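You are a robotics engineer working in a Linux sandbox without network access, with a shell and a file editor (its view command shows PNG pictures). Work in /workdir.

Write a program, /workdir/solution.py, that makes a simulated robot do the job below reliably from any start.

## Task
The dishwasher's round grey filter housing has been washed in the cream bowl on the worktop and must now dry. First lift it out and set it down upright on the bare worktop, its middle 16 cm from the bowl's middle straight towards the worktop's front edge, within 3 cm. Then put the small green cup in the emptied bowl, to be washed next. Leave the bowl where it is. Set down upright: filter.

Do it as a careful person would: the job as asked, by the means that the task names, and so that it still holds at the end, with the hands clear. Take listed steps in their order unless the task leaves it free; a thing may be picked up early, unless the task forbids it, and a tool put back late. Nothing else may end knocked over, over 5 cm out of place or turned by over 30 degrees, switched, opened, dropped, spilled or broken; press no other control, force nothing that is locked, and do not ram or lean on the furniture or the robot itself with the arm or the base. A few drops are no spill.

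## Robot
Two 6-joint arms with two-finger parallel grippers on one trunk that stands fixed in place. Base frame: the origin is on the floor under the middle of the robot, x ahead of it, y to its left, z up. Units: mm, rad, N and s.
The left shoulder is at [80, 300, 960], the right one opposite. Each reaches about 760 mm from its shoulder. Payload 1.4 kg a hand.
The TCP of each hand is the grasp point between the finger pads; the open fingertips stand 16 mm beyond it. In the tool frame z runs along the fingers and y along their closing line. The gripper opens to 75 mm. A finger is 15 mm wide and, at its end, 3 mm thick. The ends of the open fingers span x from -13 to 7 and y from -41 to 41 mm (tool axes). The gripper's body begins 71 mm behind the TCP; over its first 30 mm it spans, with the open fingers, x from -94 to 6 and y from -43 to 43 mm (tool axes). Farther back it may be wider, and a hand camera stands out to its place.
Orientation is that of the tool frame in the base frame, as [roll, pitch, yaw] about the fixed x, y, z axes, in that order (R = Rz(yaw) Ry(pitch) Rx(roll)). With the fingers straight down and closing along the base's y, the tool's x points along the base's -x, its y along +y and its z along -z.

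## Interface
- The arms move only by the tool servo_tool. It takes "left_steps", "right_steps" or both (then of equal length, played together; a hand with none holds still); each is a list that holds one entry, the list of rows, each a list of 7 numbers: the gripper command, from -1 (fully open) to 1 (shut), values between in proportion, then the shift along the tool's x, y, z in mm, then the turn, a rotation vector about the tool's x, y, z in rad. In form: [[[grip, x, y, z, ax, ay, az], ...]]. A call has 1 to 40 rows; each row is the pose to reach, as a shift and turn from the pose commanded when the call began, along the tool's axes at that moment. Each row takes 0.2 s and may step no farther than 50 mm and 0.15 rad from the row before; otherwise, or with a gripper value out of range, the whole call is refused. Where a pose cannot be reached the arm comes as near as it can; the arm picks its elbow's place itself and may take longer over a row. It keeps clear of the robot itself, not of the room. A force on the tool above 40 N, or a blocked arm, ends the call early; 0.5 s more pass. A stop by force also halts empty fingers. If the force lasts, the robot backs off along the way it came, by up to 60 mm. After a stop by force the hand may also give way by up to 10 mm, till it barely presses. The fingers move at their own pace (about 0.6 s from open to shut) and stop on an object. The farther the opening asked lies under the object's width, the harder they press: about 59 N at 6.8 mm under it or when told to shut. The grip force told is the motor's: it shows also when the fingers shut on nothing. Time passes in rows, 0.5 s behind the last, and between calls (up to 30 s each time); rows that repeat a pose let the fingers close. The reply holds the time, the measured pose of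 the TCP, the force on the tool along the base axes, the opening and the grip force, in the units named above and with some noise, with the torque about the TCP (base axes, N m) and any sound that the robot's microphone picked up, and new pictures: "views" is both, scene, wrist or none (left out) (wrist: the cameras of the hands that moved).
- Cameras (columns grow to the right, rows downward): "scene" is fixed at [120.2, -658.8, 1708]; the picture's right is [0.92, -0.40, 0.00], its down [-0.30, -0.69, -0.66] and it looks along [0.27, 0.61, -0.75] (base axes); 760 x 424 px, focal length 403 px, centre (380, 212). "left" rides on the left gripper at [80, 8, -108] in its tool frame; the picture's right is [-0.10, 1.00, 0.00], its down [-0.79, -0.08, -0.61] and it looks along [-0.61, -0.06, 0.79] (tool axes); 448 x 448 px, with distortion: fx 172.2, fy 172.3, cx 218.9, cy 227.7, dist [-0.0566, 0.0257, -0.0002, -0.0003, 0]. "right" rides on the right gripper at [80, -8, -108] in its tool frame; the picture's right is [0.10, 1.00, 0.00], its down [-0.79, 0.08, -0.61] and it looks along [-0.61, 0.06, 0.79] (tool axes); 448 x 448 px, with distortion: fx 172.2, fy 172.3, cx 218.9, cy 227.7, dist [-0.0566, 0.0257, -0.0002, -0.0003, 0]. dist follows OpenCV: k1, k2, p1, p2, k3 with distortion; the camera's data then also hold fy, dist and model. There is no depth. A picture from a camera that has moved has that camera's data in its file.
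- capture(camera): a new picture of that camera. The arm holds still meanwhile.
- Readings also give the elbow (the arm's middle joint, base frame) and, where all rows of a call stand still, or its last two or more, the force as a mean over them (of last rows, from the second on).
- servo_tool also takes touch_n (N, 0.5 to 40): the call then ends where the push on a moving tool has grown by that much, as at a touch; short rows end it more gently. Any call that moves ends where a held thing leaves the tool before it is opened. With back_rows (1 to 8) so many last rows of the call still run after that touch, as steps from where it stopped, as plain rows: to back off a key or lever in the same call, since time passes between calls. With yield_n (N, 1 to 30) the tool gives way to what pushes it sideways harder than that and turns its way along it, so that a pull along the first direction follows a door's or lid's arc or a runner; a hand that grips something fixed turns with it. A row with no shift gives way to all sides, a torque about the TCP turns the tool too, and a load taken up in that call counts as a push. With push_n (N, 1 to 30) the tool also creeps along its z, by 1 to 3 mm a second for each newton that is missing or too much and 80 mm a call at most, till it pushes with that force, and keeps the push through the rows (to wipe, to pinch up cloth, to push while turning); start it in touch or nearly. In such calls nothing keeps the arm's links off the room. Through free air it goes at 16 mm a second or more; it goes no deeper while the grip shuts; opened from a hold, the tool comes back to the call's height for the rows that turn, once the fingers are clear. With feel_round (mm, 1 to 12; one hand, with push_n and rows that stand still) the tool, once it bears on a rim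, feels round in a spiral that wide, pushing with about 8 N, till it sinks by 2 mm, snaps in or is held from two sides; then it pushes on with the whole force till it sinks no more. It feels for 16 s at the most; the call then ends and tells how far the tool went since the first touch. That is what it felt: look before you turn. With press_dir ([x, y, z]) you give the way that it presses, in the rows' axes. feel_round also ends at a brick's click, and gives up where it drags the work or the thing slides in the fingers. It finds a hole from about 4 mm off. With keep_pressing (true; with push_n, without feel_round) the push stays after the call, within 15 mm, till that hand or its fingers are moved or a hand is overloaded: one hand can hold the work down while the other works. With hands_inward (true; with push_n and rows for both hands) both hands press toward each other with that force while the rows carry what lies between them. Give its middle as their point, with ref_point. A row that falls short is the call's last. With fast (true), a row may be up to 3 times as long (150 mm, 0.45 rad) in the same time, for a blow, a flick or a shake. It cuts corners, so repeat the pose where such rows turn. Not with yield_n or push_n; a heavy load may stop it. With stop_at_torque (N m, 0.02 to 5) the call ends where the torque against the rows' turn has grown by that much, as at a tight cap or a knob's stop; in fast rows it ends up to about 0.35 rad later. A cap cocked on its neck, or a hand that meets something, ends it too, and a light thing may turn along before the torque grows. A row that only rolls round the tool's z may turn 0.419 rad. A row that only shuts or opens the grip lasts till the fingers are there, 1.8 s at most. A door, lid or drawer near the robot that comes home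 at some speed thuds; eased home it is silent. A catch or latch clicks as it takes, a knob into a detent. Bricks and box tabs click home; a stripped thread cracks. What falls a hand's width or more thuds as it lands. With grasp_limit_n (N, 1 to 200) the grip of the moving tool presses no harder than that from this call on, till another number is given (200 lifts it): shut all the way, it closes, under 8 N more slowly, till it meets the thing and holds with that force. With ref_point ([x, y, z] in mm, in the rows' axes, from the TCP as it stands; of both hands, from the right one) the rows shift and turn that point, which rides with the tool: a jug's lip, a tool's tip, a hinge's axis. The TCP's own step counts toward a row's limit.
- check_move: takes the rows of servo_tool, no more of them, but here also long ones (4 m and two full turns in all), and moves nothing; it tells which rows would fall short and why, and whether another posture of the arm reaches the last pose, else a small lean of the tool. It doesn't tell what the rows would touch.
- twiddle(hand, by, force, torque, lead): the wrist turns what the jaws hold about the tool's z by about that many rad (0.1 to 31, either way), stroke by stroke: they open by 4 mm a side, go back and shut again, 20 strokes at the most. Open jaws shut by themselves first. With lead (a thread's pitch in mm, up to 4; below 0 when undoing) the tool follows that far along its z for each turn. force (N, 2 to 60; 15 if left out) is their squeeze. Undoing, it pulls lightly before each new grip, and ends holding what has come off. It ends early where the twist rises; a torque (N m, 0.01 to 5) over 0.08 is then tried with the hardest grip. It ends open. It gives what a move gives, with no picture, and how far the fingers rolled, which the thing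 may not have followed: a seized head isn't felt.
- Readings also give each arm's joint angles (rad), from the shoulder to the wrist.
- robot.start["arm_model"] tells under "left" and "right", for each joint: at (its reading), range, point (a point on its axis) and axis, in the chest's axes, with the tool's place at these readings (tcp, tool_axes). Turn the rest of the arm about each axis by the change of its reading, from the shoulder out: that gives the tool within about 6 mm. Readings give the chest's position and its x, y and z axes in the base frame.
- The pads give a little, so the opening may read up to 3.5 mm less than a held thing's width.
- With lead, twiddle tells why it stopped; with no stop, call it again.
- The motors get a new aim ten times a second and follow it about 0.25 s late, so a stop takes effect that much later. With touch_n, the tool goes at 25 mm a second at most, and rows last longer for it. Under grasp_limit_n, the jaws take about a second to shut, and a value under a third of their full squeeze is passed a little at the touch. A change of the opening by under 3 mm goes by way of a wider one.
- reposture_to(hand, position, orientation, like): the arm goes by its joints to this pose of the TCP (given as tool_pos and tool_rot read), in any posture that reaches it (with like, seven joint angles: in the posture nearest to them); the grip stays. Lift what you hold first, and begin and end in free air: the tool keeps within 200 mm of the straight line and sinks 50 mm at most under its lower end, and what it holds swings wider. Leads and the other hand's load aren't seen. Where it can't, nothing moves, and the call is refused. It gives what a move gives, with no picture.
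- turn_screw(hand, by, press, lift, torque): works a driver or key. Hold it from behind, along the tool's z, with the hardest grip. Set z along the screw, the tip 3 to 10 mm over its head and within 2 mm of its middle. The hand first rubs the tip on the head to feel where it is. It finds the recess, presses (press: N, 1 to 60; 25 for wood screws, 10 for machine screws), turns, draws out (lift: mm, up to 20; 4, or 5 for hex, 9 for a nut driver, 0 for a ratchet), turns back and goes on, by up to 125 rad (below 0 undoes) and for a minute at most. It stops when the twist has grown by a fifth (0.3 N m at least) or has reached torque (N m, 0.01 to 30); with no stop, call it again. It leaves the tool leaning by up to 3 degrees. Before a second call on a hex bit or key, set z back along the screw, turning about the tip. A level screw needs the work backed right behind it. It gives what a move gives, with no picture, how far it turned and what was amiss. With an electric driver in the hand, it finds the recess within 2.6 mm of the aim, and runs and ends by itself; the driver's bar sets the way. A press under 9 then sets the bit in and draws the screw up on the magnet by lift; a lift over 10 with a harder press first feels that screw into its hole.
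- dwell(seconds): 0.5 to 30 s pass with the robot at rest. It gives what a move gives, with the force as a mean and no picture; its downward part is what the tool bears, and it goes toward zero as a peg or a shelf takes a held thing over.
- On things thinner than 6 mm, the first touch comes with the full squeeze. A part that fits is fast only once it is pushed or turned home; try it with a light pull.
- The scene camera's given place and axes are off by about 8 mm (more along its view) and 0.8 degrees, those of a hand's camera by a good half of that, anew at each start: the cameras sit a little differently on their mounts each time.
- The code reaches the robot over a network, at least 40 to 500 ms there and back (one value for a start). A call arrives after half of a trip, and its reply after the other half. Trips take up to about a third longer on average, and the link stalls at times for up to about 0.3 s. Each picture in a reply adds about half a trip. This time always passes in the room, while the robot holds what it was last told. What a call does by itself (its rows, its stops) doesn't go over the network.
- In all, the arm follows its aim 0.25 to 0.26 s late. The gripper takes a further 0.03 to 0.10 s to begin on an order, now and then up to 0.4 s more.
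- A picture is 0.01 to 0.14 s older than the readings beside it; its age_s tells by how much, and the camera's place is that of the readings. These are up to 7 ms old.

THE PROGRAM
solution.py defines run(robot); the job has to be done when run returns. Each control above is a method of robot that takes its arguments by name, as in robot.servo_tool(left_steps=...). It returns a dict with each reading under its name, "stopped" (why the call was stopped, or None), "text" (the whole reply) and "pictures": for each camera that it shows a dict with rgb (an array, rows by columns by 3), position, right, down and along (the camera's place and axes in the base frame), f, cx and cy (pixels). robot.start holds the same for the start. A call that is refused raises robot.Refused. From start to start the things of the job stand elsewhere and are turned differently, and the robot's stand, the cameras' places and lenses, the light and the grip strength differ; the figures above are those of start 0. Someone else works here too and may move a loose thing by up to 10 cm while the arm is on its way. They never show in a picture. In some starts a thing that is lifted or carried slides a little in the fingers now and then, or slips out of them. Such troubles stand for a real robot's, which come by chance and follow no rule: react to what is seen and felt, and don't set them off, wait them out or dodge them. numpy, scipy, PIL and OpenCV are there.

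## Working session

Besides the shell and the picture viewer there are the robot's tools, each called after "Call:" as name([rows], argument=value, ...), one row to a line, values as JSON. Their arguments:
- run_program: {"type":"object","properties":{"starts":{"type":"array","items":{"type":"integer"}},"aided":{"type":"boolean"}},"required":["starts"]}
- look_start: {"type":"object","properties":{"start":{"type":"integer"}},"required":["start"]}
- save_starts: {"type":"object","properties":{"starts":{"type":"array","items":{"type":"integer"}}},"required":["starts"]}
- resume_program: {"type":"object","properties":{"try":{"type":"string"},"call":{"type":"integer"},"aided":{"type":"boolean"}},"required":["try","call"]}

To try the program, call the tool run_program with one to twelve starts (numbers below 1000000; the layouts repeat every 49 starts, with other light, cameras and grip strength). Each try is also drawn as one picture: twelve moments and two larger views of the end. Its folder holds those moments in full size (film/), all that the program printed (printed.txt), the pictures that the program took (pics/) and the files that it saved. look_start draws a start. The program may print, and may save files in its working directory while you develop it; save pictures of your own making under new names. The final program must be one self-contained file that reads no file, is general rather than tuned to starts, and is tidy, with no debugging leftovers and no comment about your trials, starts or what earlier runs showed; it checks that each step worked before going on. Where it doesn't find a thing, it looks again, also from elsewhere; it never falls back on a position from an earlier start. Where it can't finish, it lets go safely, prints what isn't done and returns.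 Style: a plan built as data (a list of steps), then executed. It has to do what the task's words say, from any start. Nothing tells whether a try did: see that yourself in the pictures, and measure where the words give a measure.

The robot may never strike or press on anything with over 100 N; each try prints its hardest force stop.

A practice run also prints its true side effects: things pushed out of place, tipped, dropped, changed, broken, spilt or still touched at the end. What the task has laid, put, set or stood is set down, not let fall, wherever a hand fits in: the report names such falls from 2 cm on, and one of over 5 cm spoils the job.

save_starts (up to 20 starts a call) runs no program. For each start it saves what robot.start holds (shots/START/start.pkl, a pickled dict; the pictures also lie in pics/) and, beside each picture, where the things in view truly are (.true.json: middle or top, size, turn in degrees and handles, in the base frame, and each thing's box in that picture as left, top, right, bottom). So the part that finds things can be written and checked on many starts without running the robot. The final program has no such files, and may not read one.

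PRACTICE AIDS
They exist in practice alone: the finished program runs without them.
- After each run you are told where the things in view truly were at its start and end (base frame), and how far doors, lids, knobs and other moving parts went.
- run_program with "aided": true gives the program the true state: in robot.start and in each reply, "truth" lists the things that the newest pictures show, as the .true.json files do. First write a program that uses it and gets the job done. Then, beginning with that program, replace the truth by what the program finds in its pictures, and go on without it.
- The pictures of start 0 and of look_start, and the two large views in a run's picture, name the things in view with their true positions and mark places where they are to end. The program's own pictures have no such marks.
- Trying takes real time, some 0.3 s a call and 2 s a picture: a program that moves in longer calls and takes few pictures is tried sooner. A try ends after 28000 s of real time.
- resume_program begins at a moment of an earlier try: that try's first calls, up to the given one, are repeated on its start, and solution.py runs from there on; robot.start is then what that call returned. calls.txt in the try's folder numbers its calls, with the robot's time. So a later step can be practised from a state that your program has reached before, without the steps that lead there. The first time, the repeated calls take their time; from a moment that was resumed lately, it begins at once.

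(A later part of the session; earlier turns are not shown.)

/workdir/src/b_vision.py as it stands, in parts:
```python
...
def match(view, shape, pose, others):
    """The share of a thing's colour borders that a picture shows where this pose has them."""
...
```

Call:
run_program(starts=[2,3,4,5,6,7,8,9,10,11,12,13], aided=true)

```text
start 2: the program ran to its end; ended at 350 s after 162 calls; force stops 0; side effects: none; picture: runs/014_start2/film.png
truly, at the start (base frame, mm): dishwasher filter middle [670.0, 235.0, 968.0], turned -90.0 degrees; used espresso cup middle [507.0, -15.0, 938.0], turned -8.0 degrees; used cereal bowl middle [670.0, 235.0, 944.0], turned -90.0 degrees; dishwasher start button middle [399.0, -270.0, 828.0], slid to -0.0 (shut 0.0, open 3.0); dishwasher power button middle [399.0, 60.0, 828.0], slid to -0.0 (shut 0.0, open 3.0); used teaspoon middle [715.0, -210.0, 917.0], turned -82.0 degrees; cutlery drawer middle [651.0, 554.0, 751.0], slid to 0.0 (shut 0.0, open 420.0)
truly, at the end (base frame, mm): dishwasher filter middle [516.0, 228.0, 954.0], turned -88.0 degrees; kitchen unit worktop top [739.0, 283.0, 910.0], turned -90.0 degrees; used espresso cup middle [684.0, 233.0, 946.0], turned -1.0 degrees; used cereal bowl middle [670.0, 235.0, 944.0], turned -90.0 degrees; dishwasher start button middle [399.0, -270.0, 828.0], slid to -0.0 (shut 0.0, open 3.0)
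truly, parts that move: dishwasher start button slides from 0 (shut) to 3 (open) mm: -0 at the start, -0 to -0 on the way, -0 at the end; dishwasher power button slides from 0 (shut) to 3 (open) mm: -0 at the start, -0 to -0 on the way, -0 at the end; cutlery drawer slides from 0 (shut) to 420 (open) mm: 0 at the start, 0 to 0 on the way, 0 at the end
Setback: a pose is out of the left arm's reach
Setback: a pose is out of the left arm's reach
Setback: a pose is out of the left arm's reach
Setback: a pose is out of the left arm's reach
Setback: a pose is out of the left arm's reach
Done.

start 3: the program ran to its end; ended at 437 s after 208 calls; force stops 0; side effects: espresso cup was dropped, not set down; picture: runs/014_start3/film.png
truly, at the start (base frame, mm): dishwasher filter middle [620.0, 159.0, 968.0], turned -90.0 degrees; kitchen unit worktop top [689.0, 233.0, 910.0], turned -90.0 degrees; used espresso cup middle [400.0, -200.0, 938.0], turned 156.0 degrees; used cereal bowl middle [620.0, 159.0, 944.0], turned -90.0 degrees; dishwasher start button middle [349.0, -320.0, 828.0], slid to -0.0 (shut 0.0, open 3.0); dishwasher program button middle [349.0, -200.0, 828.0], slid to -0.0 (shut 0.0, open 3.0); dishwasher power button middle [349.0, 10.0, 828.0], slid to -0.0 (shut 0.0, open 3.0)
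truly, at the end (base frame, mm): dishwasher filter middle [473.0, 153.0, 954.0], turned -101.0 degrees; kitchen unit worktop top [689.0, 233.0, 910.0], turned -90.0 degrees; used espresso cup middle [744.0, 93.0, 932.0], turned -115.0 degrees; used cereal bowl middle [620.0, 159.0, 944.0], turned -89.0 degrees; dishwasher start button middle [349.0, -320.0, 828.0], slid to -0.0 (shut 0.0, open 3.0); dishwasher program button middle [349.0, -200.0, 828.0], slid to -0.0 (shut 0.0, open 3.0); tall beer glass middle [685.0, -490.0, 1032.0], turned -90.0 degrees
truly, parts that move: dishwasher start button slides from 0 (shut) to 3 (open) mm: -0 at the start, -0 to -0 on the way, -0 at the end; dishwasher program button slides from 0 (shut) to 3 (open) mm: -0 at the start, -0 to -0 on the way, -0 at the end; dishwasher power button slides from 0 (shut) to 3 (open) mm: -0 at the start, -0 to -0 on the way, -0 at the end
Setback: a pose is out of the left arm's reach
Setback: no hand can take the cup to its place
Setback: the cup isn't in the left hand's picture
Setback: the cup isn't in the left hand's picture
Setback: the cup isn't in the left hand's picture
Setback: the cup isn't in the left hand's picture
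Setback: the cup isn't in the left hand's picture
Setback: no hand can take the cup to its place
Not done: put the cup in the bowl

start 4: the program ran to its end; ended at 385 s after 195 calls; force stops 0; side effects: none; picture: runs/014_start4/film.png
truly, at the start (base frame, mm): dishwasher filter middle [670.0, 137.0, 968.0], turned -90.0 degrees; kitchen unit worktop top [739.0, 233.0, 910.0], turned -90.0 degrees; used espresso cup middle [489.0, -232.0, 938.0], turned -28.0 degrees; used cereal bowl middle [670.0, 137.0, 944.0], turned -90.0 degrees; dishwasher start button middle [399.0, -320.0, 828.0], slid to -0.0 (shut 0.0, open 3.0); dishwasher power button middle [399.0, 10.0, 828.0], slid to -0.0 (shut 0.0, open 3.0); used teaspoon middle [715.0, -260.0, 917.0], turned -82.0 degrees; cutlery drawer middle [651.0, 504.0, 751.0], slid to 0.0 (shut 0.0, open 420.0)
truly, at the end (base frame, mm): dishwasher filter middle [516.0, 135.0, 954.0], turned -80.0 degrees; kitchen unit worktop top [739.0, 233.0, 910.0], turned -90.0 degrees; used espresso cup middle [515.0, -64.0, 938.0], turned -38.0 degrees; used cereal bowl middle [670.0, 137.0, 944.0], turned -90.0 degrees; dishwasher start button middle [399.0, -320.0, 828.0], slid to -0.0 (shut 0.0, open 3.0)
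truly, parts that move: dishwasher start button slides from 0 (shut) to 3 (open) mm: -0 at the start, -0 to -0 on the way, -0 at the end; dishwasher power button slides from 0 (shut) to 3 (open) mm: -0 at the start, -0 to -0 on the way, -0 at the end; cutlery drawer slides from 0 (shut) to 420 (open) mm: 0 at the start, 0 to 0 on the way, 0 at the end
Setback: a pose is out of the right arm's reach
Setback: a pose is out of the right arm's reach
Setback: a pose is out of the right arm's reach
Setback: a pose is out of the right arm's reach
Setback: a pose is out of the right arm's reach
Setback: a pose is out of the left arm's reach
Setback: a pose is out of the left arm's reach
Not done: put the cup in the bowl

start 5: the program ran to its end; ended at 137 s after 81 calls; force stops 0; side effects: none; picture: runs/014_start5/film.png
truly, at the start (base frame, mm): dishwasher filter middle [611.0, 50.0, 968.0], turned -90.0 degrees; kitchen unit worktop top [739.0, 183.0, 910.0], turned -90.0 degrees; used espresso cup middle [462.0, -121.0, 938.0], turned -156.0 degrees; used cereal bowl middle [611.0, 50.0, 944.0], turned -90.0 degrees; dishwasher program button middle [399.0, -250.0, 828.0], slid to -0.0 (shut 0.0, open 3.0); dishwasher power button middle [399.0, -40.0, 828.0], slid to -0.0 (shut 0.0, open 3.0); cutlery drawer middle [651.0, 454.0, 751.0], slid to 0.0 (shut 0.0, open 420.0); used teaspoon middle [715.0, -310.0, 917.0], turned -82.0 degrees; dishwasher door middle [428.0, -150.0, 498.0], turned to 0.0 degrees (shut 0.0, open 90.0); used mug middle [550.0, 652.0, 957.0], turned -90.0 degrees
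truly, at the end (base frame, mm): dishwasher filter middle [457.0, 47.0, 954.0], turned -99.0 degrees; kitchen unit worktop top [739.0, 183.0, 910.0], turned -90.0 degrees; used espresso cup middle [604.0, 47.0, 946.0], turned -175.0 degrees; used cereal bowl middle [611.0, 50.0, 944.0], turned -90.0 degrees; dishwasher start button middle [399.0, -370.0, 828.0], slid to -0.0 (shut 0.0, open 3.0); dishwasher program button middle [399.0, -250.0, 828.0], slid to -0.0 (shut 0.0, open 3.0); used mug middle [550.0, 652.0, 957.0], turned -90.0 degrees
truly, parts that move: dishwasher program button slides from 0 (shut) to 3 (open) mm: -0 at the start, -0 to -0 on the way, -0 at the end; dishwasher power button slides from 0 (shut) to 3 (open) mm: -0 at the start, -0 to -0 on the way, -0 at the end; cutlery drawer slides from 0 (shut) to 420 (open) mm: 0 at the start, 0 to 0 on the way, 0 at the end; dishwasher door turns from 0 (shut) to 90 (open) degrees: 0 at the start, 0 to 0 on the way, 0 at the end; dishwasher start button slides from 0 (shut) to 3 (open) mm: -0 at the start, -0 to -0 on the way, -0 at the end
Done.

start 6: the program ran to its end; ended at 141 s after 94 calls; force stops 0; side effects: none; picture: runs/014_start6/film.png
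truly, at the start (base frame, mm): dishwasher filter middle [670.0, 142.0, 968.0], turned -90.0 degrees; kitchen unit worktop top [739.0, 333.0, 910.0], turned -90.0 degrees; used espresso cup middle [604.0, -41.0, 938.0], turned -177.0 degrees; used cereal bowl middle [670.0, 142.0, 944.0], turned -90.0 degrees; dishwasher start button middle [399.0, -220.0, 828.0], slid to -0.0 (shut 0.0, open 3.0); dishwasher power button middle [399.0, 110.0, 828.0], slid to -0.0 (shut 0.0, open 3.0); dishwasher program button middle [399.0, -100.0, 828.0], slid to -0.0 (shut 0.0, open 3.0); used teaspoon middle [715.0, -160.0, 917.0], turned -82.0 degrees; kitchen unit cupboard door middle [429.0, -502.0, 510.0], turned to 0.0 degrees (shut 0.0, open 94.0)
truly, at the end (base frame, mm): dishwasher filter middle [518.0, 139.0, 954.0], turned -98.0 degrees; kitchen unit worktop top [739.0, 333.0, 910.0], turned -90.0 degrees; used espresso cup middle [656.0, 140.0, 946.0], turned 174.0 degrees; used cereal bowl middle [667.0, 142.0, 944.0], turned -87.0 degrees; dishwasher start button middle [399.0, -220.0, 828.0], slid to -0.0 (shut 0.0, open 3.0)
truly, parts that move: dishwasher start button slides from 0 (shut) to 3 (open) mm: -0 at the start, -0 to -0 on the way, -0 at the end; dishwasher power button slides from 0 (shut) to 3 (open) mm: -0 at the start, -0 to -0 on the way, -0 at the end; dishwasher program button slides from 0 (shut) to 3 (open) mm: -0 at the start, -0 to -0 on the way, -0 at the end; kitchen unit cupboard door turns from 0 (shut) to 94 (open) degrees: 0 at the start, 0 to 0 on the way, 0 at the end
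Setback: the bowl isn't in the left hand's picture
Done.

start 7: the program ran to its end; ended at 211 s after 112 calls; force stops 0; side effects: none; picture: runs/014_start7/film.png
truly, at the start (base frame, mm): dishwasher filter middle [670.0, 127.0, 968.0], turned -90.0 degrees; used espresso cup middle [418.0, -191.0, 938.0], turned -108.0 degrees; used cereal bowl middle [670.0, 127.0, 944.0], turned -90.0 degrees; dishwasher power button middle [399.0, 110.0, 828.0], slid to -0.0 (shut 0.0, open 3.0); dishwasher program button middle [399.0, -100.0, 828.0], slid to -0.0 (shut 0.0, open 3.0); used teaspoon middle [715.0, -160.0, 917.0], turned -82.0 degrees; kitchen unit cupboard door middle [429.0, -502.0, 510.0], turned to 0.0 degrees (shut 0.0, open 94.0)
truly, at the end (base frame, mm): dishwasher filter middle [512.0, 124.0, 954.0], turned -102.0 degrees; kitchen unit worktop top [739.0, 333.0, 910.0], turned -90.0 degrees; used espresso cup middle [676.0, 114.0, 946.0], turned -88.0 degrees; used cereal bowl middle [670.0, 127.0, 944.0], turned -90.0 degrees; dishwasher start button middle [399.0, -220.0, 828.0], slid to -0.0 (shut 0.0, open 3.0); dishwasher power button middle [399.0, 110.0, 828.0], slid to -0.0 (shut 0.0, open 3.0); dishwasher program button middle [399.0, -100.0, 828.0], slid to -0.0 (shut 0.0, open 3.0)
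truly, parts that move: dishwasher power button slides from 0 (shut) to 3 (open) mm: -0 at the start, -0 to -0 on the way, -0 at the end; dishwasher program button slides from 0 (shut) to 3 (open) mm: -0 at the start, -0 to -0 on the way, -0 at the end; kitchen unit cupboard door turns from 0 (shut) to 94 (open) degrees: 0 at the start, 0 to 0 on the way, 0 at the end; dishwasher start button slides from 0 (shut) to 3 (open) mm: -0 at the start, -0 to -0 on the way, -0 at the end
Setback: no hand can take the cup to its place
Setback: not found: cup
Not done: put the cup in the bowl

start 8: the program ran to its end; ended at 472 s after 253 calls; force stops 0; side effects: none; picture: runs/014_start8/film.png
truly, at the start (base frame, mm): dishwasher filter middle [620.0, 114.0, 968.0], turned -90.0 degrees; kitchen unit worktop top [689.0, 183.0, 910.0], turned -90.0 degrees; used espresso cup middle [621.0, -128.0, 938.0], turned 117.0 degrees; used cereal bowl middle [620.0, 114.0, 944.0], turned -90.0 degrees; dishwasher start button middle [349.0, -370.0, 828.0], slid to -0.0 (shut 0.0, open 3.0); dishwasher program button middle [349.0, -250.0, 828.0], slid to -0.0 (shut 0.0, open 3.0); dishwasher power button middle [349.0, -40.0, 828.0], slid to -0.0 (shut 0.0, open 3.0); used mug middle [500.0, 652.0, 957.0], turned -90.0 degrees; cutlery drawer middle [601.0, 454.0, 751.0], slid to 0.0 (shut 0.0, open 420.0)
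truly, at the end (base frame, mm): dishwasher filter middle [467.0, 113.0, 954.0], turned -100.0 degrees; kitchen unit worktop top [689.0, 183.0, 910.0], turned -90.0 degrees; used espresso cup middle [614.0, 117.0, 946.0], turned 162.0 degrees; used cereal bowl middle [620.0, 114.0, 944.0], turned -90.0 degrees; dishwasher start button middle [349.0, -370.0, 828.0], slid to -0.0 (shut 0.0, open 3.0); dishwasher program button middle [349.0, -250.0, 828.0], slid to -0.0 (shut 0.0, open 3.0)
truly, parts that move: dishwasher start button slides from 0 (shut) to 3 (open) mm: -0 at the start, -0 to -0 on the way, -0 at the end; dishwasher program button slides from 0 (shut) to 3 (open) mm: -0 at the start, -0 to -0 on the way, -0 at the end; dishwasher power button slides from 0 (shut) to 3 (open) mm: -0 at the start, -0 to -0 on the way, -0 at the end; cutlery drawer slides from 0 (shut) to 420 (open) mm: 0 at the start, 0 to 0 on the way, 0 at the end
Setback: the cup isn't in the left hand's picture
Setback: the cup isn't in the left hand's picture
Setback: the cup isn't in the left hand's picture
Setback: the cup isn't in the left hand's picture
Setback: the cup isn't in the left hand's picture
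Setback: the cup isn't in the left hand's picture
Done.

start 9: the program ran to its end; ended at 140 s after 84 calls; force stops 0; side effects: espresso cup was dropped, not set down; used espresso cup was let fall 5 cm into its place; picture: runs/014_start9/film.png
truly, at the start (base frame, mm): dishwasher filter middle [699.0, 250.0, 968.0], turned -90.0 degrees; kitchen unit worktop top [689.0, 383.0, 910.0], turned -90.0 degrees; used espresso cup middle [491.0, -46.0, 938.0], turned 170.0 degrees; used cereal bowl middle [699.0, 250.0, 944.0], turned -90.0 degrees; dishwasher power button middle [349.0, 160.0, 828.0], slid to -0.0 (shut 0.0, open 3.0); dishwasher start button middle [349.0, -170.0, 828.0], slid to -0.0 (shut 0.0, open 3.0); dishwasher program button middle [349.0, -50.0, 828.0], slid to -0.0 (shut 0.0, open 3.0)
truly, at the end (base frame, mm): dishwasher filter middle [546.0, 246.0, 954.0], turned -88.0 degrees; used espresso cup middle [702.0, 245.0, 946.0], turned 178.0 degrees; used cereal bowl middle [699.0, 250.0, 944.0], turned -90.0 degrees
truly, parts that move: dishwasher power button slides from 0 (shut) to 3 (open) mm: -0 at the start, -0 to -0 on the way, -0 at the end; dishwasher start button slides from 0 (shut) to 3 (open) mm: -0 at the start, -0 to -0 on the way, -0 at the end; dishwasher program button slides from 0 (shut) to 3 (open) mm: -0 at the start, -0 to -0 on the way, -0 at the end
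Setback: a pose is out of the left arm's reach
Done.

start 10: the program ran to its end; ended at 391 s after 198 calls; force stops 0; side effects: none; picture: runs/014_start10/film.png
truly, at the start (base frame, mm): dishwasher filter middle [635.0, 100.0, 968.0], turned -90.0 degrees; kitchen unit worktop top [739.0, 233.0, 910.0], turned -90.0 degrees; used espresso cup middle [546.0, -96.0, 938.0], turned -35.0 degrees; used cereal bowl middle [635.0, 100.0, 944.0], turned -90.0 degrees; dishwasher start button middle [399.0, -320.0, 828.0], slid to -0.0 (shut 0.0, open 3.0); dishwasher power button middle [399.0, 10.0, 828.0], slid to -0.0 (shut 0.0, open 3.0); used teaspoon middle [715.0, -260.0, 917.0], turned -82.0 degrees; cutlery drawer middle [651.0, 504.0, 751.0], slid to 0.0 (shut 0.0, open 420.0)
truly, at the end (base frame, mm): dishwasher filter middle [474.0, 105.0, 954.0], turned -123.0 degrees; kitchen unit worktop top [739.0, 233.0, 910.0], turned -90.0 degrees; used espresso cup middle [501.0, -119.0, 938.0], turned -35.0 degrees; used cereal bowl middle [635.0, 100.0, 944.0], turned -90.0 degrees; dishwasher start button middle [399.0, -320.0, 828.0], slid to -0.0 (shut 0.0, open 3.0); used mug middle [550.0, 702.0, 957.0], turned -90.0 degrees
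truly, parts that move: dishwasher start button slides from 0 (shut) to 3 (open) mm: -0 at the start, -0 to -0 on the way, -0 at the end; dishwasher power button slides from 0 (shut) to 3 (open) mm: -0 at the start, -0 to -0 on the way, -0 at the end; cutlery drawer slides from 0 (shut) to 420 (open) mm: 0 at the start, 0 to 0 on the way, 0 at the end
Setback: a pose is out of the left arm's reach
Setback: a pose is out of the left arm's reach
Setback: a pose is out of the left arm's reach
Setback: a pose is out of the left arm's reach
Setback: something is in the left hand's way
Setback: a pose is out of the left arm's reach
Setback: a pose is out of the left arm's reach
Not done: put the cup in the bowl

start 11: the program ran to its end; ended at 222 s after 112 calls; force stops 0; side effects: none; picture: runs/014_start11/film.png
truly, at the start (base frame, mm): dishwasher filter middle [620.0, 142.0, 968.0], turned -90.0 degrees; kitchen unit worktop top [689.0, 233.0, 910.0], turned -90.0 degrees; used espresso cup middle [374.0, -180.0, 938.0], turned 32.0 degrees; used cereal bowl middle [620.0, 142.0, 944.0], turned -90.0 degrees; dishwasher start button middle [349.0, -320.0, 828.0], slid to -0.0 (shut 0.0, open 3.0); dishwasher program button middle [349.0, -200.0, 828.0], slid to -0.0 (shut 0.0, open 3.0); dishwasher power button middle [349.0, 10.0, 828.0], slid to -0.0 (shut 0.0, open 3.0)
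truly, at the end (base frame, mm): dishwasher filter middle [464.0, 138.0, 954.0], turned -91.0 degrees; kitchen unit worktop top [689.0, 233.0, 910.0], turned -90.0 degrees; used espresso cup middle [621.0, 150.0, 946.0], turned 15.0 degrees; used cereal bowl middle [620.0, 142.0, 944.0], turned -90.0 degrees; dishwasher start button middle [349.0, -320.0, 828.0], slid to -0.0 (shut 0.0, open 3.0); dishwasher program button middle [349.0, -200.0, 828.0], slid to -0.0 (shut 0.0, open 3.0)
truly, parts that move: dishwasher start button slides from 0 (shut) to 3 (open) mm: -0 at the start, -0 to -0 on the way, -0 at the end; dishwasher program button slides from 0 (shut) to 3 (open) mm: -0 at the start, -0 to -0 on the way, -0 at the end; dishwasher power button slides from 0 (shut) to 3 (open) mm: -0 at the start, -0 to -0 on the way, -0 at the end
Setback: the left arm stopped short: stopped in row 9 (left hand): the held thing left the tool; the commanded pose is now the measured one
Setback: the bowl isn't in the left hand's picture
Done.

start 12: the program ran to its end; ended at 444 s after 219 calls; force stops 0; side effects: none; picture: runs/014_start12/film.png
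truly, at the start (base frame, mm): dishwasher filter middle [620.0, 51.0, 968.0], turned -90.0 degrees; kitchen unit worktop top [689.0, 233.0, 910.0], turned -90.0 degrees; used espresso cup middle [420.0, -289.0, 938.0], turned 159.0 degrees; used cereal bowl middle [620.0, 51.0, 944.0], turned -90.0 degrees; dishwasher start button middle [349.0, -320.0, 828.0], slid to -0.0 (shut 0.0, open 3.0); dishwasher program button middle [349.0, -200.0, 828.0], slid to -0.0 (shut 0.0, open 3.0); dishwasher power button middle [349.0, 10.0, 828.0], slid to -0.0 (shut 0.0, open 3.0)
truly, at the end (base frame, mm): dishwasher filter middle [464.0, 47.0, 954.0], turned -98.0 degrees; kitchen unit worktop top [689.0, 233.0, 910.0], turned -90.0 degrees; used espresso cup middle [419.0, -218.0, 932.0], turned -170.0 degrees; used cereal bowl middle [620.0, 51.0, 944.0], turned -90.0 degrees; dishwasher start button middle [349.0, -320.0, 828.0], slid to -0.0 (shut 0.0, open 3.0); used mug middle [500.0, 702.0, 957.0], turned -90.0 degrees
truly, parts that move: dishwasher start button slides from 0 (shut) to 3 (open) mm: -0 at the start, -0 to -0 on the way, -0 at the end; dishwasher program button slides from 0 (shut) to 3 (open) mm: -0 at the start, -0 to -0 on the way, -0 at the end; dishwasher power button slides from 0 (shut) to 3 (open) mm: -0 at the start, -0 to -0 on the way, -0 at the end; cutlery drawer slides from 0 (shut) to 420 (open) mm: 0 at the start, 0 to 0 on the way, 0 at the end
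Setback: the right arm stopped short: stopped in row 12 (right hand): the held thing left the tool; the commanded pose is now the measured one
Setback: the cup isn't in the left hand's picture
Setback: the cup isn't in the left hand's picture
Setback: the cup isn't in the left hand's picture
Setback: the cup isn't in the left hand's picture
Setback: the cup isn't in the left hand's picture
Setback: the cup isn't in the left hand's picture
Setback: the cup isn't in the left hand's picture
Not done: put the cup in the bowl

start 13: the program ran to its end; ended at 368 s after 167 calls; force stops 0; side effects: none; picture: runs/014_start13/film.png
truly, at the start (base frame, mm): dishwasher filter middle [632.0, 200.0, 968.0], turned -90.0 degrees; kitchen unit worktop top [739.0, 333.0, 910.0], turned -90.0 degrees; used espresso cup middle [446.0, -168.0, 938.0], turned -147.0 degrees; used cereal bowl middle [632.0, 200.0, 944.0], turned -90.0 degrees; dishwasher power button middle [399.0, 110.0, 828.0], slid to -0.0 (shut 0.0, open 3.0); dishwasher program button middle [399.0, -100.0, 828.0], slid to -0.0 (shut 0.0, open 3.0); used teaspoon middle [715.0, -160.0, 917.0], turned -82.0 degrees; kitchen unit cupboard door middle [429.0, -502.0, 510.0], turned to 0.0 degrees (shut 0.0, open 94.0)
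truly, at the end (base frame, mm): dishwasher filter middle [477.0, 194.0, 954.0], turned -101.0 degrees; kitchen unit worktop top [739.0, 333.0, 910.0], turned -90.0 degrees; used espresso cup middle [650.0, 205.0, 941.0], turned -100.0 degrees; used cereal bowl middle [641.0, 209.0, 944.0], turned -94.0 degrees; dishwasher start button middle [399.0, -220.0, 828.0], slid to -0.0 (shut 0.0, open 3.0); dishwasher power button middle [399.0, 110.0, 828.0], slid to -0.0 (shut 0.0, open 3.0); dishwasher program button middle [399.0, -100.0, 828.0], slid to -0.0 (shut 0.0, open 3.0)
truly, parts that move: dishwasher power button slides from 0 (shut) to 3 (open) mm: -0 at the start, -0 to -0 on the way, -0 at the end; dishwasher program button slides from 0 (shut) to 3 (open) mm: -0 at the start, -0 to -0 on the way, -0 at the end; kitchen unit cupboard door turns from 0 (shut) to 94 (open) degrees: 0 at the start, 0 to 0 on the way, 0 at the end; dishwasher start button slides from 0 (shut) to 3 (open) mm: -0 at the start, -0 to -0 on the way, -0 at the end
Setback: no hand can take the cup to its place
Setback: the cup isn't in the left hand's picture
Setback: the cup isn't in the left hand's picture
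Setback: the cup isn't in the left hand's picture
Setback: not found: cup
Not done: put the cup in the bowl
```

```bash
cd /workdir; cat > tr.sh <<'EOF'
#!/bin/sh
# compact trace: tr.sh run start [from] [to]
awk -v a=${3:-0} -v b=${4:-9999} '{ if (match($0,/#[0-9]+/)) n=substr($0,RSTART+1,RLENGTH-1)+0; if (n>=a && n<=b) print }' runs/$1_start$2/trace.txt | sed -e 's/\.[0-9]\([] ,]\)/\1/g; s/  */ /g; s/\[ /[/g; s/lean\[-*0\. -*0\. *\]//g; s/ cpu [0-9]*//' | cut -c1-210
EOF
chmod +x tr.sh; for s in 2 4 10; do echo == $s; ./tr.sh 014 $s 38 | grep "choose cup\|PRINT\|sight\|STEP [^c]\|STEP close" | head -22; done
```

```text
== 2
 choose cup left cost 0.54 az-35 t50 r112 -> az-30 t50 r36 place [678 246 917. ]  yaw-10
#43 STEP look_from_above
 #47 sight cup moved False shift [10 13 -17] twist [-0 0 -0. ] [504 -4 910. ]  yaw142
 choose cup left cost 0.66 az-38 t50 r103 -> az-30 t50 r22 place [678 246 917. ]  yaw150
#47 STEP close_in
 #50 sight cup moved False shift [7 16 -15] twist [-1. 0 -0. ] [504 -4 910. ]  yaw-23
#50 PRINT Setback: a pose is out of the left arm's reach
 choose cup left cost 0.69 az-34 t50 r98 -> az-30 t50 r18 place [679 247. 917. ]  yaw-10
#58 STEP look_from_above
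 #62 sight cup moved False shift [11 10 -17] twist [-0 0 -0. ] [504. -4 910. ]  yaw-39
 choose cup left cost 0.62 az-39 t50 r106 -> az-30 t50 r24 place [679 247. 917. ]  yaw-30
#62 STEP close_in
 #65 sight cup moved False shift [7 16 -15] twist [-1 0 -0. ] [504. -4 910. ]  yaw-22
 #67 sight cup moved False shift [11 16 -14] twist [0 0 -0. ] [504. -4 910. ]  yaw-47
 #69 sight cup moved False shift [8 14 -15] twist [-0 1 -0. ] [504. -4 910. ]  yaw132
#69 PRINT Setback: a pose is out of the left arm's reach
 choose cup left cost 0.62 az-33 t50 r104 -> az-30 t50 r23 place [678 247. 917. ]  yaw-10
#77 STEP look_from_above
 #81 sight cup moved False shift [7 14 -17] twist [-0 0 -0. ] [503 -4 910. ]  yaw-59
 choose cup left cost 0.66 az-39 t50 r102 -> az-30 t50 r21 place [678 247. 917. ]  yaw-50
#81 STEP close_in
 #84 sight cup moved False shift [6 16 -15] twist [-1 0 -0. ] [503 -4 910. ]  yaw137
== 4
 choose cup right cost 1.29 az3 t50 r206 -> az20 t50 r100 place [548. -50 910. ]  yaw-10
#42 STEP look_from_above
 #46 sight cup moved False shift [-3 -24 8] twist [2 -4 -0. ] [483. -250 910. ]  yaw26
 choose cup right cost 1.32 az16 t50 r181 -> az20 t50 r66 place [548. -50 910. ]  yaw30
#46 STEP close_in
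 #49 sight cup moved False shift [3 -23 5. ] twist [1 -3 0. ] [483. -250 910. ]  yaw-6
 #51 sight cup moved False shift [0 -23 6] twist [1 -5 0] [483. -250 910. ]  yaw166
#51 PRINT Setback: a pose is out of the right arm's reach
 choose cup right cost 1.29 az9 t50 r182 -> az20 t50 r132 place [508 -129 910. ]  yaw-20
#59 STEP look_from_above
 #63 sight cup moved False shift [-3. -24 6] twist [2 -5 0. ] [483 -249 910. ]  yaw19
 choose cup right cost 1.31 az19 t50 r179 -> az20 t50 r83 place [548 -89 910. ]  yaw20
#63 STEP close_in
 #66 sight cup moved False shift [1 -22 4] twist [1 -4 0. ] [483 -249 910. ]  yaw-7
 #68 sight cup moved False shift [1 -21 7] twist [1 -5 0. ] [483 -249 910. ]  yaw175
#68 PRINT Setback: a pose is out of the right arm's reach
 choose cup right cost 1.29 az9 t50 r185 -> az20 t50 r136 place [508 -129 910. ]  yaw-20
#76 STEP look_from_above
 #80 sight cup moved False shift [-3 -23. 6. ] twist [2 -5 -0. ] [483 -249 910. ]  yaw-9
 choose cup right cost 1.28 az11 t50 r180 -> az20 t50 r83 place [548 -89 910. ]  yaw0
#80 STEP close_in
 #83 sight cup moved False shift [0 -21 4] twist [2. -4 0. ] [483 -249 910. ]  yaw-167
== 10
 choose cup left cost 0.43 az-39 t50 r46 -> az-40 t50 r43 place [616. 107 917. ]  yaw-40
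#43 STEP look_from_above
 #47 sight cup moved False shift [-16 17 -19] twist [0 -0 0. ] [519 -82 910. ]  yaw-43
 choose cup left cost 0.61 az-43 t50 r27 -> az-40 t50 r24 place [616. 107 917. ]  yaw-40
#47 STEP close_in
 #50 sight cup moved False shift [-17 13 -16] twist [1. -0 0. ] [519 -82 910. ]  yaw136
#50 PRINT Setback: a pose is out of the left arm's reach
 choose cup left cost 0.54 az-36 t50 r32 -> az-40 t50 r27 place [616. 107 917. ]  yaw-40
#58 STEP look_from_above
 #62 sight cup moved False shift [-19 12 -17] twist [1 -1. 0. ] [519 -82 910. ]  yaw-58
 choose cup left cost 0.59 az-38 t50 r29 -> az-40 t50 r23 place [616. 107 917. ]  yaw-60
#62 STEP close_in
 #65 sight cup moved False shift [-18 13 -15] twist [1 -1. 0. ] [519 -82 910. ]  yaw-50
 #67 sight cup moved False shift [-15 15 -14] twist [1 -0 0. ] [519 -82 910. ]  yaw147
#67 PRINT Setback: a pose is out of the left arm's reach
 choose cup left cost 0.52 az-39 t50 r34 -> az-40 t50 r29 place [616 107 917. ]  yaw-40
#75 STEP look_from_above
 #79 sight cup moved False shift [-20 13 -18] twist [0 -0 0. ] [519 -82 910. ]  yaw-36
 choose cup left cost 0.64 az-36 t55 r46 -> az-40 t55 r41 place [616 107 917. ]  yaw-40
#79 STEP close_in
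 #82 sight cup moved False shift [-14 13 -16] twist [2. -0 0. ] [519 -82 910. ]  yaw-20
 #84 sight cup moved False shift [-13 14 -14] twist [2 -0 0. ] [519 -82 910. ]  yaw160
```

```bash
cd /workdir; for a in "3 38 75" "9 55 80" "7 38 112" "6 54 80"; do set -- $a; echo == $1; ./tr.sh 014 $1 $2 $3 | grep -v "mount\|reach err\|truth.*xx\|search filter\|search bowl r130" | sed -e "s/('filter'[^)]*), //; s/, ('bowl'[^)]*)//; s/cmd-read.*\] w/w/; s/SURVEY.*'cup'/SURVEY/" | if [ $1 = 7 ]; then grep -v " [lr] t"; else cat; fi | head -38; done
```

```text
== 3
 #39 truth [('cup', [400, -200, 938], 156, 0)]
 #39 search cup r20 fit 0.00 d[0. 0. 0.] [631 164 921] lean[-0 -1] yaw0
 #39 search cup r130 fit 0.83 d[0. -0 -0] [424 -203 909] lean[0 0] yaw161
#41 SURVEY: '[424 -203 910. ]  yaw161'}
#41 STEP choose
 choose cup left cost 0.52 az-49 t50 r25 -> az-40 t50 r55 place [631 164 917. ]  yaw170
#41 STEP look_from_above
 #42 l t73 at [257 469. 1071] w74 F[-1, -1, -3]
 #43 l t80 at [400 -176 1031] w74 F[0, 0, -0]
 #44 l t81 at [405. -177 1034] w74 F[-3, 6, -2]
 #45 truth [('cup', [400, -200, 938], 156, 0)]
 #45 search cup r45 fit 0.62 d[-13 -4 5] [410 -209 915] lean[-2 0] yaw158
 #45 sight cup moved False shift [26 16 -21] twist [2. 1 0. ] [424 -203 910. ]  yaw158
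 choose cup left cost 0.44 az-52 t50 r36 -> az-40 t50 r66 place [631 164 917. ]  yaw170
#45 STEP close_in
 #46 l t84 at [418 -176 1030] w74 F[-3, 5, -2]
 #47 l t86 at [404 -179 998] w74 F[0, -1, 0]
 #48 truth [('cup', [400, -200, 938], 156, 0)]
 #48 search cup r20 fit 0.71 d[-4 0 1] [419 -203 911] lean[-0 2. ] yaw158
 #48 sight cup moved False shift [28 14 -23] twist [2 -0 0] [424 -203 910. ]  yaw158
 #49 l t89 at [409 -184 975] w74 F[-1, 2, 0]
 #50 truth [('cup', [400, -200, 938], 156, 0)]
 #50 search cup r20 fit 0.72 d[2 1 -1] [427 -202 908] lean[-0 -1] yaw158
 #50 sight cup moved False shift [27. 12 -20] twist [3 0 0. ] [424 -203 910. ]  yaw158
 #51 l t92 at [417 -193 968] w74 F[-0, 0, 0]
 #52 l t94 at [417 -193 967] w74 F[2, -3, 0]
 #53 l t96 at [423 -203 952] w74 F[-3, 6, -1]
 #54 l t98 at [424 -202 953] w74 F[-2, 3, -1]
#54 STEP grip
 #55 l t99 at [424 -202 953] w59 F[-3, 6, -0]
#55 STEP bring
 #56 l t106 at [617 167. 1042] w59 F[6, -0, 1]
 #57 truth [('cup', [587, 158, 1028], 169, 7)]
 #57 in hand [11 -0 10] planned [13. 0. 10] turn [0 -0 -0] [623 165 998] lean[-1 -7] yaw170
 #57 search bowl r45 fit 0.32 d[65 -8 -9] [694 155 900] lean[-1. 3] yaw-0
 #57 sight bowl moved True shift [25 -0 6] twist [9 -0. 0] [748 151 910. ]  yaw-0
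#57 STEP set_down
 #58 l t114 at [740 153 1037] w59 F[-15, 1, -5]
== 9
 #55 l t95 at [493 -41 972] w75 F[-1, 0, 1]
 #56 truth [('cup', [491, -46, 938], 170, 0)]
 #56 search cup r20 fit 0.61 d[1. -0 -1] [513 -57 908] lean[1 -0] yaw172
 #56 sight cup moved False shift [3 -16 5] twist [-4 -2 0. ] [512 -57. 910. ]  yaw172
 #57 l t97 at [500 -47 963] w75 F[-1, 2, -0]
 #58 l t99 at [509 -56 950] w75 F[-4, 3, -1]
 #59 l t100 at [513 -56 953] w75 F[-3, 3, -1]
#59 STEP grip
 #60 l t102 at [514 -55 954] w59 F[-4, 2, 0]
#60 STEP bring
 #61 l t108 at [697 245. 1072] w59 F[-0, 0, 0]
 #62 truth [('cup', [678, 262, 1057], 173, 17)]
 #62 in hand [11 0 9] planned [13 0. 9] turn [-0 -2 0] [709 242 1031] lean[-3 -15] yaw176
 #62 search bowl r45 fit 0.69 d[0 -14. 0] [713 223 910] lean[-2. 0] yaw0
 #62 sight bowl moved False shift [1 -7 5] twist [-2 -3. -0. ] [712 239. 910. ]  yaw0
#62 STEP set_down
 #63 l t114 at [702 238 1058] w59 F[-0, 1, 1]
#63 PRINT Setback: a pose is out of the left arm's reach
 #64 l t115 at [701 237 1040] w59 F[0, -0, -2]
 #65 l t116 at [702 237 1040] w59 F[6, 0, 2]
 #66 l t117 at [702 237 1036] w59 F[1, -0, -1]
 #67 l t118 at [701 237 1032] w59 F[6, -0, 1]
 #68 l t119 at [702 237 1030] w59 F[7, 0, 1]
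 #69 l t120 at [701 237 1025] w59 F[7, -0, 1]
 #70 l t121 at [701 237 1021] w59 F[5, -0, -0]
 #71 l t122 at [702 237 1020] w59 F[6, 0, 0]
 #72 l t123 at [701 237 1011] w59 F[7, -0, 0]
 #73 l t124 at [703. 238 1012] w59 F[6, 1, 1]
 #74 l t125 at [704 238 1013] w59 F[-3, -0, -4]
 #75 l t127 at [706 238 1019] w75 F[5, -0, 0]
 #76 truth [('cup', [702, 245, 946], 178, 0)]
 #76 in hand [11 -0 9. ] planned [13 0. 9] turn [-0 -1 0] [716 236 978. ] lean[-1 -13] yaw-180
 #77 l t130 at [677 252 1030] w75 F[6, -0, 2]
 #77 withdrawn cup w75, end err [2 0. -33] from [706. 237 1019] [716 236 910. ]  yaw-180
 #78 truth [('cup', [702, 245, 946], 178, 0)]
 #78 search cup r40 fit 0.00 d[0. 0. 0.] [716 236 978. ] lean[-1 -13] yaw-180
 #79 l t136 at [233. 437 1121. ] w75 F[1, 0, 1]
== 7
 #40 truth [('cup', [418, -191, 938], -108, 0)]
 #40 search cup r20 fit 0.00 d[0. 0. 0.] [660 131 913] lean[0 0] yaw0
 #40 search cup r130 fit 0.83 d[0. -0. -0] [415 -173 909] lean[0 -0. ] yaw-107
#42 SURVEY: '[415 -173 910. ]  yaw-107'}
#42 STEP choose
 choose cup left cost 0.77 az-57 t55 r73 -> az-30 t55 r30 place [660 131 917. ]  yaw-80
#42 STEP look_from_above
 #46 truth [('cup', [418, -191, 938], -108, 0)]
 #46 search cup r45 fit 0.59 d[-3 -1 -2] [410 -174 907] lean[1 3] yaw-108
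 #46 sight cup moved False shift [-11. -1 -2] twist [-1 -4 0. ] [415 -173 910. ]  yaw-108
 choose cup left cost 0.99 az-58 t55 r59 -> az-30 t55 r15 place [660 131 917. ]  yaw-80
#46 STEP close_in
 #49 truth [('cup', [418, -191, 938], -108, 0)]
 #49 search cup r20 fit 0.61 d[-0 -2 1] [415 -176 911] lean[-1 -1] yaw-89
 #49 sight cup moved False shift [-8 -1 -2. ] twist [-0 -2 -0. ] [415 -173 910. ]  yaw-89
 #51 truth [('cup', [418, -191, 938], -108, 0)]
 #51 search cup r20 fit 0.62 d[-3. -1 0] [412 -175 910] lean[-0 -1] yaw-107
 #51 sight cup moved False shift [-5. -0 -2] twist [0 -1 -0] [415 -173 910. ]  yaw-107
 #53 truth [('cup', [418, -191, 938], -108, 0)]
 #53 search cup r20 fit 0.60 d[3 0 -0] [418 -172 909] lean[0 1. ] yaw-109
 #53 sight cup moved False shift [-9 -0 -2] twist [-0. -2 -0. ] [415 -173 910. ]  yaw-109
 #55 truth [('cup', [418, -191, 938], -108, 0)]
 #55 search cup r20 fit 0.63 d[-0 1 -0] [414 -172 909] lean[-0 -0. ] yaw-91
 #55 sight cup moved False shift [-8 -2 -1] twist [0 -2 -0] [415 -173 910. ]  yaw-91
#57 STEP grip
#58 STEP bring
 #60 truth [('cup', [664, 120, 1050], -87, 7)]
 #60 in hand [11 0 12] planned [13 0. 9] turn [0 -0 -1. ] [659 133. 1017. ] lean[-3. -8] yaw-80
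 #60 search bowl r45 fit 0.61 d[3. -4 -3] [664. 126 906] lean[0 -0] yaw0
 #60 sight bowl moved False shift [-11. 2 1] twist [0 -2 -0] [660 131 910. ]  yaw0
#60 STEP set_down
#70 STEP let_go
 #72 truth [('cup', [676, 114, 946], -88, 0)]
 #72 in hand [11 0 12] planned [13 0. 9] turn [0 -0 -1. ] [664 131 920] lean[-0 -0] yaw-80
 #73 withdrawn cup w74, end err [1 0 -32] from [661. 133 965] [664 131 910. ]  yaw-80
 #74 truth [('cup', [676, 114, 946], -88, 0)]
 #74 search cup r40 fit 0.03 d[-10 31. -6] [654 162 913] lean[-1. -1] yaw-129
 #78 truth [('cup', [676, 114, 946], -88, 0)]
== 6
 #54 l t88 at [590 -19 971] w75 F[-1, 1, 0]
 #55 truth [('cup', [604, -41, 938], -177, 0)]
 #55 search cup r20 fit 0.65 d[-1 0 -0] [611. -30 909] lean[-0 -1] yaw-177
 #55 sight cup moved False shift [-0 10 -11. ] twist [1 0 0. ] [611 -30 910. ]  yaw-177
 #56 l t91 at [598 -24 965] w75 F[0, 0, 2]
 #57 l t93 at [611 -30. 954] w75 F[-7, 4, -1]
#57 STEP grip
 #58 l t94 at [611 -30 954] w59 F[-4, 2, -0]
#58 STEP bring
 #59 l t99 at [654 156 1057] w59 F[0, -0, -1]
 #60 truth [('cup', [650, 144, 1038], 170, 7)]
 #60 in hand [13 -0 10] planned [13 0. 9] turn [0. -1 0] [661 154 1012] lean[-1 -9] yaw170
 #60 search bowl r45 fit 0.35 d[24 -4 -2] [691 147 907] lean[-1 -0. ] yaw0
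#60 PRINT Setback: the bowl isn't in the left hand's picture
 #61 l t103 at [652 156 1045] w59 F[5, -1, 1]
 #62 l t104 at [653 156 1039. ] w59 F[7, -1, 0]
 #63 l t105 at [653 156 1035] w59 F[12, -2, 2]
 #64 l t106 at [653 156 1030] w59 F[6, -1, 1]
 #65 l t107 at [653 156 1026] w59 F[10, -2, 1]
 #66 l t108 at [653 156 1021] w59 F[7, -0, 1]
 #67 l t109 at [653 156 1018] w59 F[8, -1, 1]
 #68 l t109 at [653. 156 1013] w59 F[7, -1, 1]
 #69 l t110 at [652 157 1009] w59 F[4, -0, 1]
 #70 l t111 at [652 157. 1005] w59 F[7, -2, 1]
 #71 l t112 at [652 157 1001] w59 F[7, -1, 0]
 #72 l t113 at [653. 157. 997] w59 F[6, -0, 0]
 #73 l t114 at [653. 157 993] w59 F[7, -2, 0]
 #74 l t115 at [653 157. 991] w59 F[6, -1, -0]
 #75 l t116 at [653 156 988] w59 F[10, -2, 0]
 #76 l t117 at [652 157 983] w59 F[5, -1, 0]
 #77 l t118 at [653 157 981] w59 F[5, -0, 1]
 #78 l t119 at [652 157 975] w59 F[5, -1, -0]
 #79 l t120 at [652 156 973] w59 F[3, -0, -0]
 #80 l t121 at [653 157. 971] w59 F[1, -0, -0]
```

```bash
cd /workdir; for a in "8 38 62" "13 38 200" "12 50 70" "11 15 75"; do set -- $a; echo == $1; ./tr.sh 014 $1 $2 $3 | grep -v "mount\|reach err\|search filter\|search bowl r130\| [lr] t\|STEP\|cup r20 fit 0.0\|sight cup moved False\|sight filter\|search bowl r20" | sed -e "s/, ('bowl'[^)]*)//; s/SURVEY.*'cup'/SURVEY/" | if [ $1 != 11 ]; then sed -e "s/('filter'[^)]*), //"; else cat; fi | awk '{k=$0; sub(/#[0-9]+/,"",k)} k!=lt || !/truth/ {print} /truth/{lt=k}' | head -24 | cut -c1-130; done; ./tr.sh 014 7 78 112 | grep "search cup\|SURVEY" | cut -c1-100
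```

```text
== 8
#39 SURVEY: '[627 -139. 910. ]  yaw113'}
 choose cup right cost 1.04 az-17 t50 r38 -> az30 t50 r154 place [485 -59. 910. ]  yaw160
 #43 truth [('cup', [621, -128, 938], 117, 0)]
 #43 search cup r45 fit 0.87 d[-3 -5 -6] [621 -145 903] lean[-0 5] yaw120
 choose cup right cost 1.08 az-19 t55 r28 -> az20 t55 r150 place [485 -59. 910. ]  yaw160
 #46 search cup r20 fit 0.87 d[-3 2 0] [623 -136 910] lean[-0 -0] yaw121
 #50 search cup r20 fit 0.68 d[-0 -0 -1] [627. -139 908] lean[-0 -0] yaw121
 #56 truth [('cup', [472, -52, 963], 157, 2)]
 #56 in hand [13 0 11] planned [13 0. 9] turn [-0 -1 -0] [486 -58. 932] lean[1 -3] yaw160
== 13
 #40 truth [('cup', [446, -168, 938], -147, 0)]
 #40 search cup r130 fit 0.70 d[-0 0 -0] [453 -153 909] lean[-0 0. ] yaw-146
#42 SURVEY: '[453 -153 910. ]  yaw-146'}
 choose cup left cost 1.01 az-86 t55 r22 -> az-40 t55 r74 place [630 211 917. ]  yaw-100
 #46 search cup r45 fit 0.50 d[2 -2 0] [456 -157 910] lean[-2 -0] yaw-146
 choose cup left cost 0.75 az-16 t50 r21 -> az-40 t50 r61 place [630 211 917. ]  yaw-170
 #49 search cup r45 fit 0.81 d[-8 -1 7] [443 -155 917] lean[-0 3] yaw-149
 #52 search cup r20 fit 0.79 d[2 1 -1] [456 -152 908] lean[0 0] yaw-149
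 #56 search cup r20 fit 0.76 d[-1 -0 -1] [452 -154 908] lean[-0 -0] yaw-151
 #63 truth [('cup', [604, 195, 1033], -160, 9)]
 #63 in hand [15 0 10] planned [13. 0. 10] turn [-0 -1 0] [624 213 999] lean[-1. -9] yaw-165
 #63 search bowl r45 fit 0.32 d[18 4. -5] [648 216 904] lean[1 1. ] yaw0
 #63 sight bowl moved True shift [3 9 4] twist [4 0 0] [707 209 910. ]  yaw-0
 #71 truth [('cup', [684, 197, 948], -142, 22)]
 #71 in hand [15 -0 11] planned [13. 0. 10] turn [-0 -1 0] [709. 208. 944] lean[-2 -5] yaw-155
 #72 withdrawn cup w74, end err [0 -3 -33] from [705 209 991] [709. 208. 910.]  yaw-155
 #73 truth [('cup', [650, 205, 941], -100, 68)]
 #73 search cup r40 fit 0.08 d[-6 15 -8] [702. 223 936] lean[-3 -5] yaw-154
 #77 search cup r130 fit 0.29 d[-21 48 -0] [687 256 909]  yaw-103
 #77 search cup r420 fit 0.27 d[136 222 0. ] [686 252 910. ]  yaw-151
 #82 search cup r130 fit 0.29 d[-22 39 -0] [686 247 909]  yaw-152
 #82 search cup r420 fit 0.24 d[137 218 0. ] [687 248 910. ]  yaw-150
 #83 search cup r130 fit 0.29 d[83 53 0] [791 261 910] lean[-0 0] yaw-41
 #83 search cup r420 fit 0.40 d[242 228 0] [792 258 910] lean[0. 0] yaw-32
== 12
 #50 truth [('cup', [420, -289, 938], 159, 0)]
 #50 search cup r20 fit 0.78 d[-0 0 -1. ] [435 -293 909. ] lean[1 -0] yaw162
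 #55 !! stopped in row 12 (right hand): the held thing left the tool; the commanded pose is now the measured one ['clock: 101.0', 
#55 PRINT Setback: the right arm stopped short: stopped in row 12 (right hand): the held thing left the tool; the commanded pose i
 #57 withdrawn cup w75, end err [-2 0 -37] from [459 -190 984] [435 -294 910. ]  yaw162
 #61 truth [('cup', [419, -218, 932], -170, 67)]
 #61 search cup r130 fit 0.28 d[-10 87 -0] [425 -207. 909]  yaw168
 #61 search cup r420 fit 0.07 d[-112 31 -0] [437 61 909]  yaw-8
 #66 search cup r130 fit 0.29 d[-11 88 -0] [424 -206 909]  yaw168
 #66 search cup r420 fit 0.17 d[-138. 178 -0] [412. 208 909]  yaw-163
 #67 search cup r130 fit 0.00 d[0. 0. 0.] [435 -294 910. ]  yaw162
 #67 search cup r420 fit 0.39 d[-44. -50 0] [506 -20 910] lean[0 -0] yaw-52
 #68 search cup r130 fit 0.29 d[-1. 85 -6] [434 -209 903] lean[0 -0] yaw166
 #68 search cup r420 fit 0.50 d[112 148 3] [662 178 913] lean[-0 -0. ] yaw-90
== 11
 #15 truth [('filter', [620, 142, 968], -90, 0), ('cup', [374, -180, 938], 32, 0)]
 #22 truth [('filter', [449, 143, 1027], -91, 6), ('cup', [374, -180, 938], 32, 0)]
 #22 in hand [7 -28 27] planned [10 -24 29] turn [2 -0 -2. ] [467. 131 984] lean[-6 -5] yaw-89
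 #35 truth [('filter', [465, 139, 954], -91, 0), ('cup', [374, -180, 938], 32, 0)]
 #35 in hand [8 -33 29] planned [10 -24 29] turn [3 -2 -3] [478 128 909] lean[-3 -0] yaw-90
 #36 withdrawn filter w35, end err [-1 3. -35] from [475 132 992] [478 128 910. ]  yaw-90
 #37 truth [('filter', [464, 138, 954], -91, 0), ('cup', [374, -180, 938], 32, 0)]
 #41 search cup r130 fit 0.87 d[-0 -0 -0] [383 -197 909] lean[0. -0] yaw34
#43 SURVEY: '[383 -197 910. ]  yaw34'}
 choose cup left cost 0.62 az-26 t50 r28 -> az-40 t50 r44 place [634 134 917. ]  yaw20
 #47 search cup r45 fit 0.76 d[-0 5 11] [381 -193 921] lean[-2 2] yaw33
 choose cup left cost 0.62 az-27 t50 r34 -> az-40 t50 r32 place [634 134 917. ]  yaw20
 #50 search cup r20 fit 0.86 d[-5 3 0] [377 -194. 910] lean[-0 0] yaw31
 #52 search cup r20 fit 0.82 d[-0 -0 -0] [382 -197 909] lean[-0. -0] yaw31
 #56 !! stopped in row 9 (left hand): the held thing left the tool; the commanded pose is now the measured one ['clock: 115.1', 's
#56 PRINT Setback: the left arm stopped short: stopped in row 9 (left hand): the held thing left the tool; the commanded pose is n
 #58 withdrawn cup w74, end err [-2 -3 -34] from [404 -174 1045] [383 -197 910. ]  yaw31
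 #62 truth [('filter', [464, 138, 954], -91, 0), ('cup', [379, -200, 938], 25, 0)]
 #62 search cup r130 fit 0.79 d[4 -18 0] [388. -216 910] lean[0 -0. ] yaw27
#64 SURVEY: '[388. -216 910. ]  yaw27'}
 choose cup left cost 0.58 az-33 t50 r32 -> az-40 t50 r40 place [634 134 917. ]  yaw20
 #68 search cup r45 fit 0.79 d[1 -3 0. ] [388 -219. 910] lean[1 0] yaw27
 choose cup left cost 0.73 az-33 t50 r20 -> az-40 t50 r33 place [634 134 917. ]  yaw20
 #71 search cup r20 fit 0.83 d[-4. 2 0] [384 -214. 910] lean[-0 -0] yaw25
 #78 search cup r20 fit 0.36 d[4 -2 -0] [666 128 913] lean[0 0] yaw-86
 #78 search cup r130 fit 0.30 d[3 -5 -0] [667 126 909] lean[0 0. ] yaw-87
 #78 search cup r420 fit 0.32 d[117 96 -0] [667 126 909] lean[-0. 0] yaw-86
 #83 search cup r20 fit 0.33 d[4 -2 -0] [666. 128 913] lean[0 0] yaw-85
 #83 search cup r130 fit 0.31 d[3 -5 -0] [667 126 909] lean[0. -0] yaw-85
 #83 search cup r420 fit 0.31 d[118. 96 -0] [668. 126 909] lean[0 0. ] yaw-86
 #84 search cup r20 fit 0.00 d[0. 0. 0.] [661 131 913] lean[0 0] yaw0
 #84 search cup r130 fit 0.02 d[-0 -29. 3] [664 102 913] lean[-0 0. ] yaw23
 #84 search cup r420 fit 0.18 d[201 133 7] [751 163 917] lean[-0. -0] yaw-91
 #85 search cup r20 fit 0.00 d[0. 0. 0.] [661 131 913] lean[0 0] yaw0
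 #85 search cup r130 fit 0.17 d[-171. 31. -4] [493 162 905] lean[0 0. ] yaw-85
 #85 search cup r420 fit 0.16 d[-59. 120 -2] [490 150 907] lean[0 0] yaw-38
 #90 search cup r20 fit 0.32 d[4 -2 -0] [666. 128 913] lean[0 0] yaw-87
 #90 search cup r130 fit 0.31 d[3 -5 -0] [668. 126 909]  yaw-87
 #90 search cup r420 fit 0.31 d[117 96 -0. ] [667 126 910. ]  yaw-87
 #91 search cup r20 fit 0.00 d[0. 0. 0.] [661 131 913] lean[0 0] yaw0
 #91 search cup r130 fit 0.62 d[97 19. 1] [762 150 911] lean[-0 -0. ] yaw-144
#95 SURVEY {'bowl': '[661 131 910. ]  yaw0', 'filter': '[504 126 910. ]  yaw-102', 'cup': '[762 150 
 #98 search cup r20 fit 0.37 d[4 -2 -0] [666 128 913] lean[0 0] yaw-86
 #98 search cup r130 fit 0.34 d[-94 -24 -0] [668 126 909]  yaw-84
 #98 search cup r420 fit 0.33 d[117 96 -0] [667 126 909] lean[0. 0] yaw-86
 #103 search cup r20 fit 0.35 d[4 -2 -0] [666 128 913. ] lean[0 0] yaw-86
 #103 search cup r130 fit 0.33 d[-94 -24. -0] [667 126 909] lean[-0. 0] yaw-87
 #103 search cup r420 fit 0.31 d[118. 96 -0] [668. 126 909] lean[0. 0] yaw-86
 #104 search cup r20 fit 0.00 d[0. 0. 0.] [661 131 913] lean[0 0] yaw0
 #104 search cup r130 fit 0.00 d[0. 0. 0.] [762 150 910. ]  yaw-144
 #104 search cup r420 fit 0.15 d[206 87 8] [756 117 918] lean[-0 -0] yaw-161
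 #105 search cup r20 fit 0.00 d[0. 0. 0.] [661 131 913] lean[0 0] yaw0
 #105 search cup r130 fit 0.06 d[-119 -28 6] [643 122 916] lean[0 -0] yaw61
 #105 search cup r420 fit 0.06 d[57 104 8] [607 135. 918] lean[0 0] yaw-127
 #110 search cup r20 fit 0.33 d[4 -2 -0] [666. 128 913] lean[0 0] yaw-86
 #110 search cup r130 fit 0.21 d[-94 -24 -0] [668. 126 909] lean[-0 0. ] yaw177
 #110 search cup r420 fit 0.34 d[117 96 0. ] [667 126 910. ]  yaw-85
 #111 search cup r20 fit 0.00 d[0. 0. 0.] [661 131 913] lean[0 0] yaw0
 #111 search cup r130 fit 0.29 d[18 0 -0] [780 150 909] lean[0 0] yaw85
 #111 search cup r420 fit 0.28 d[159 92 -3] [709 122 906]  yaw-105
 #112 search cup r20 fit 0.00 d[0. 0. 0.] [661 131 913] lean[0 0] yaw0
 #112 search cup r130 fit 0.00 d[0. 0. 0.] [762 150 910. ]  yaw-144
 #112 search cup r420 fit 0.07 d[1 27 -1] [551 57 908] lean[0 -0] yaw95
```

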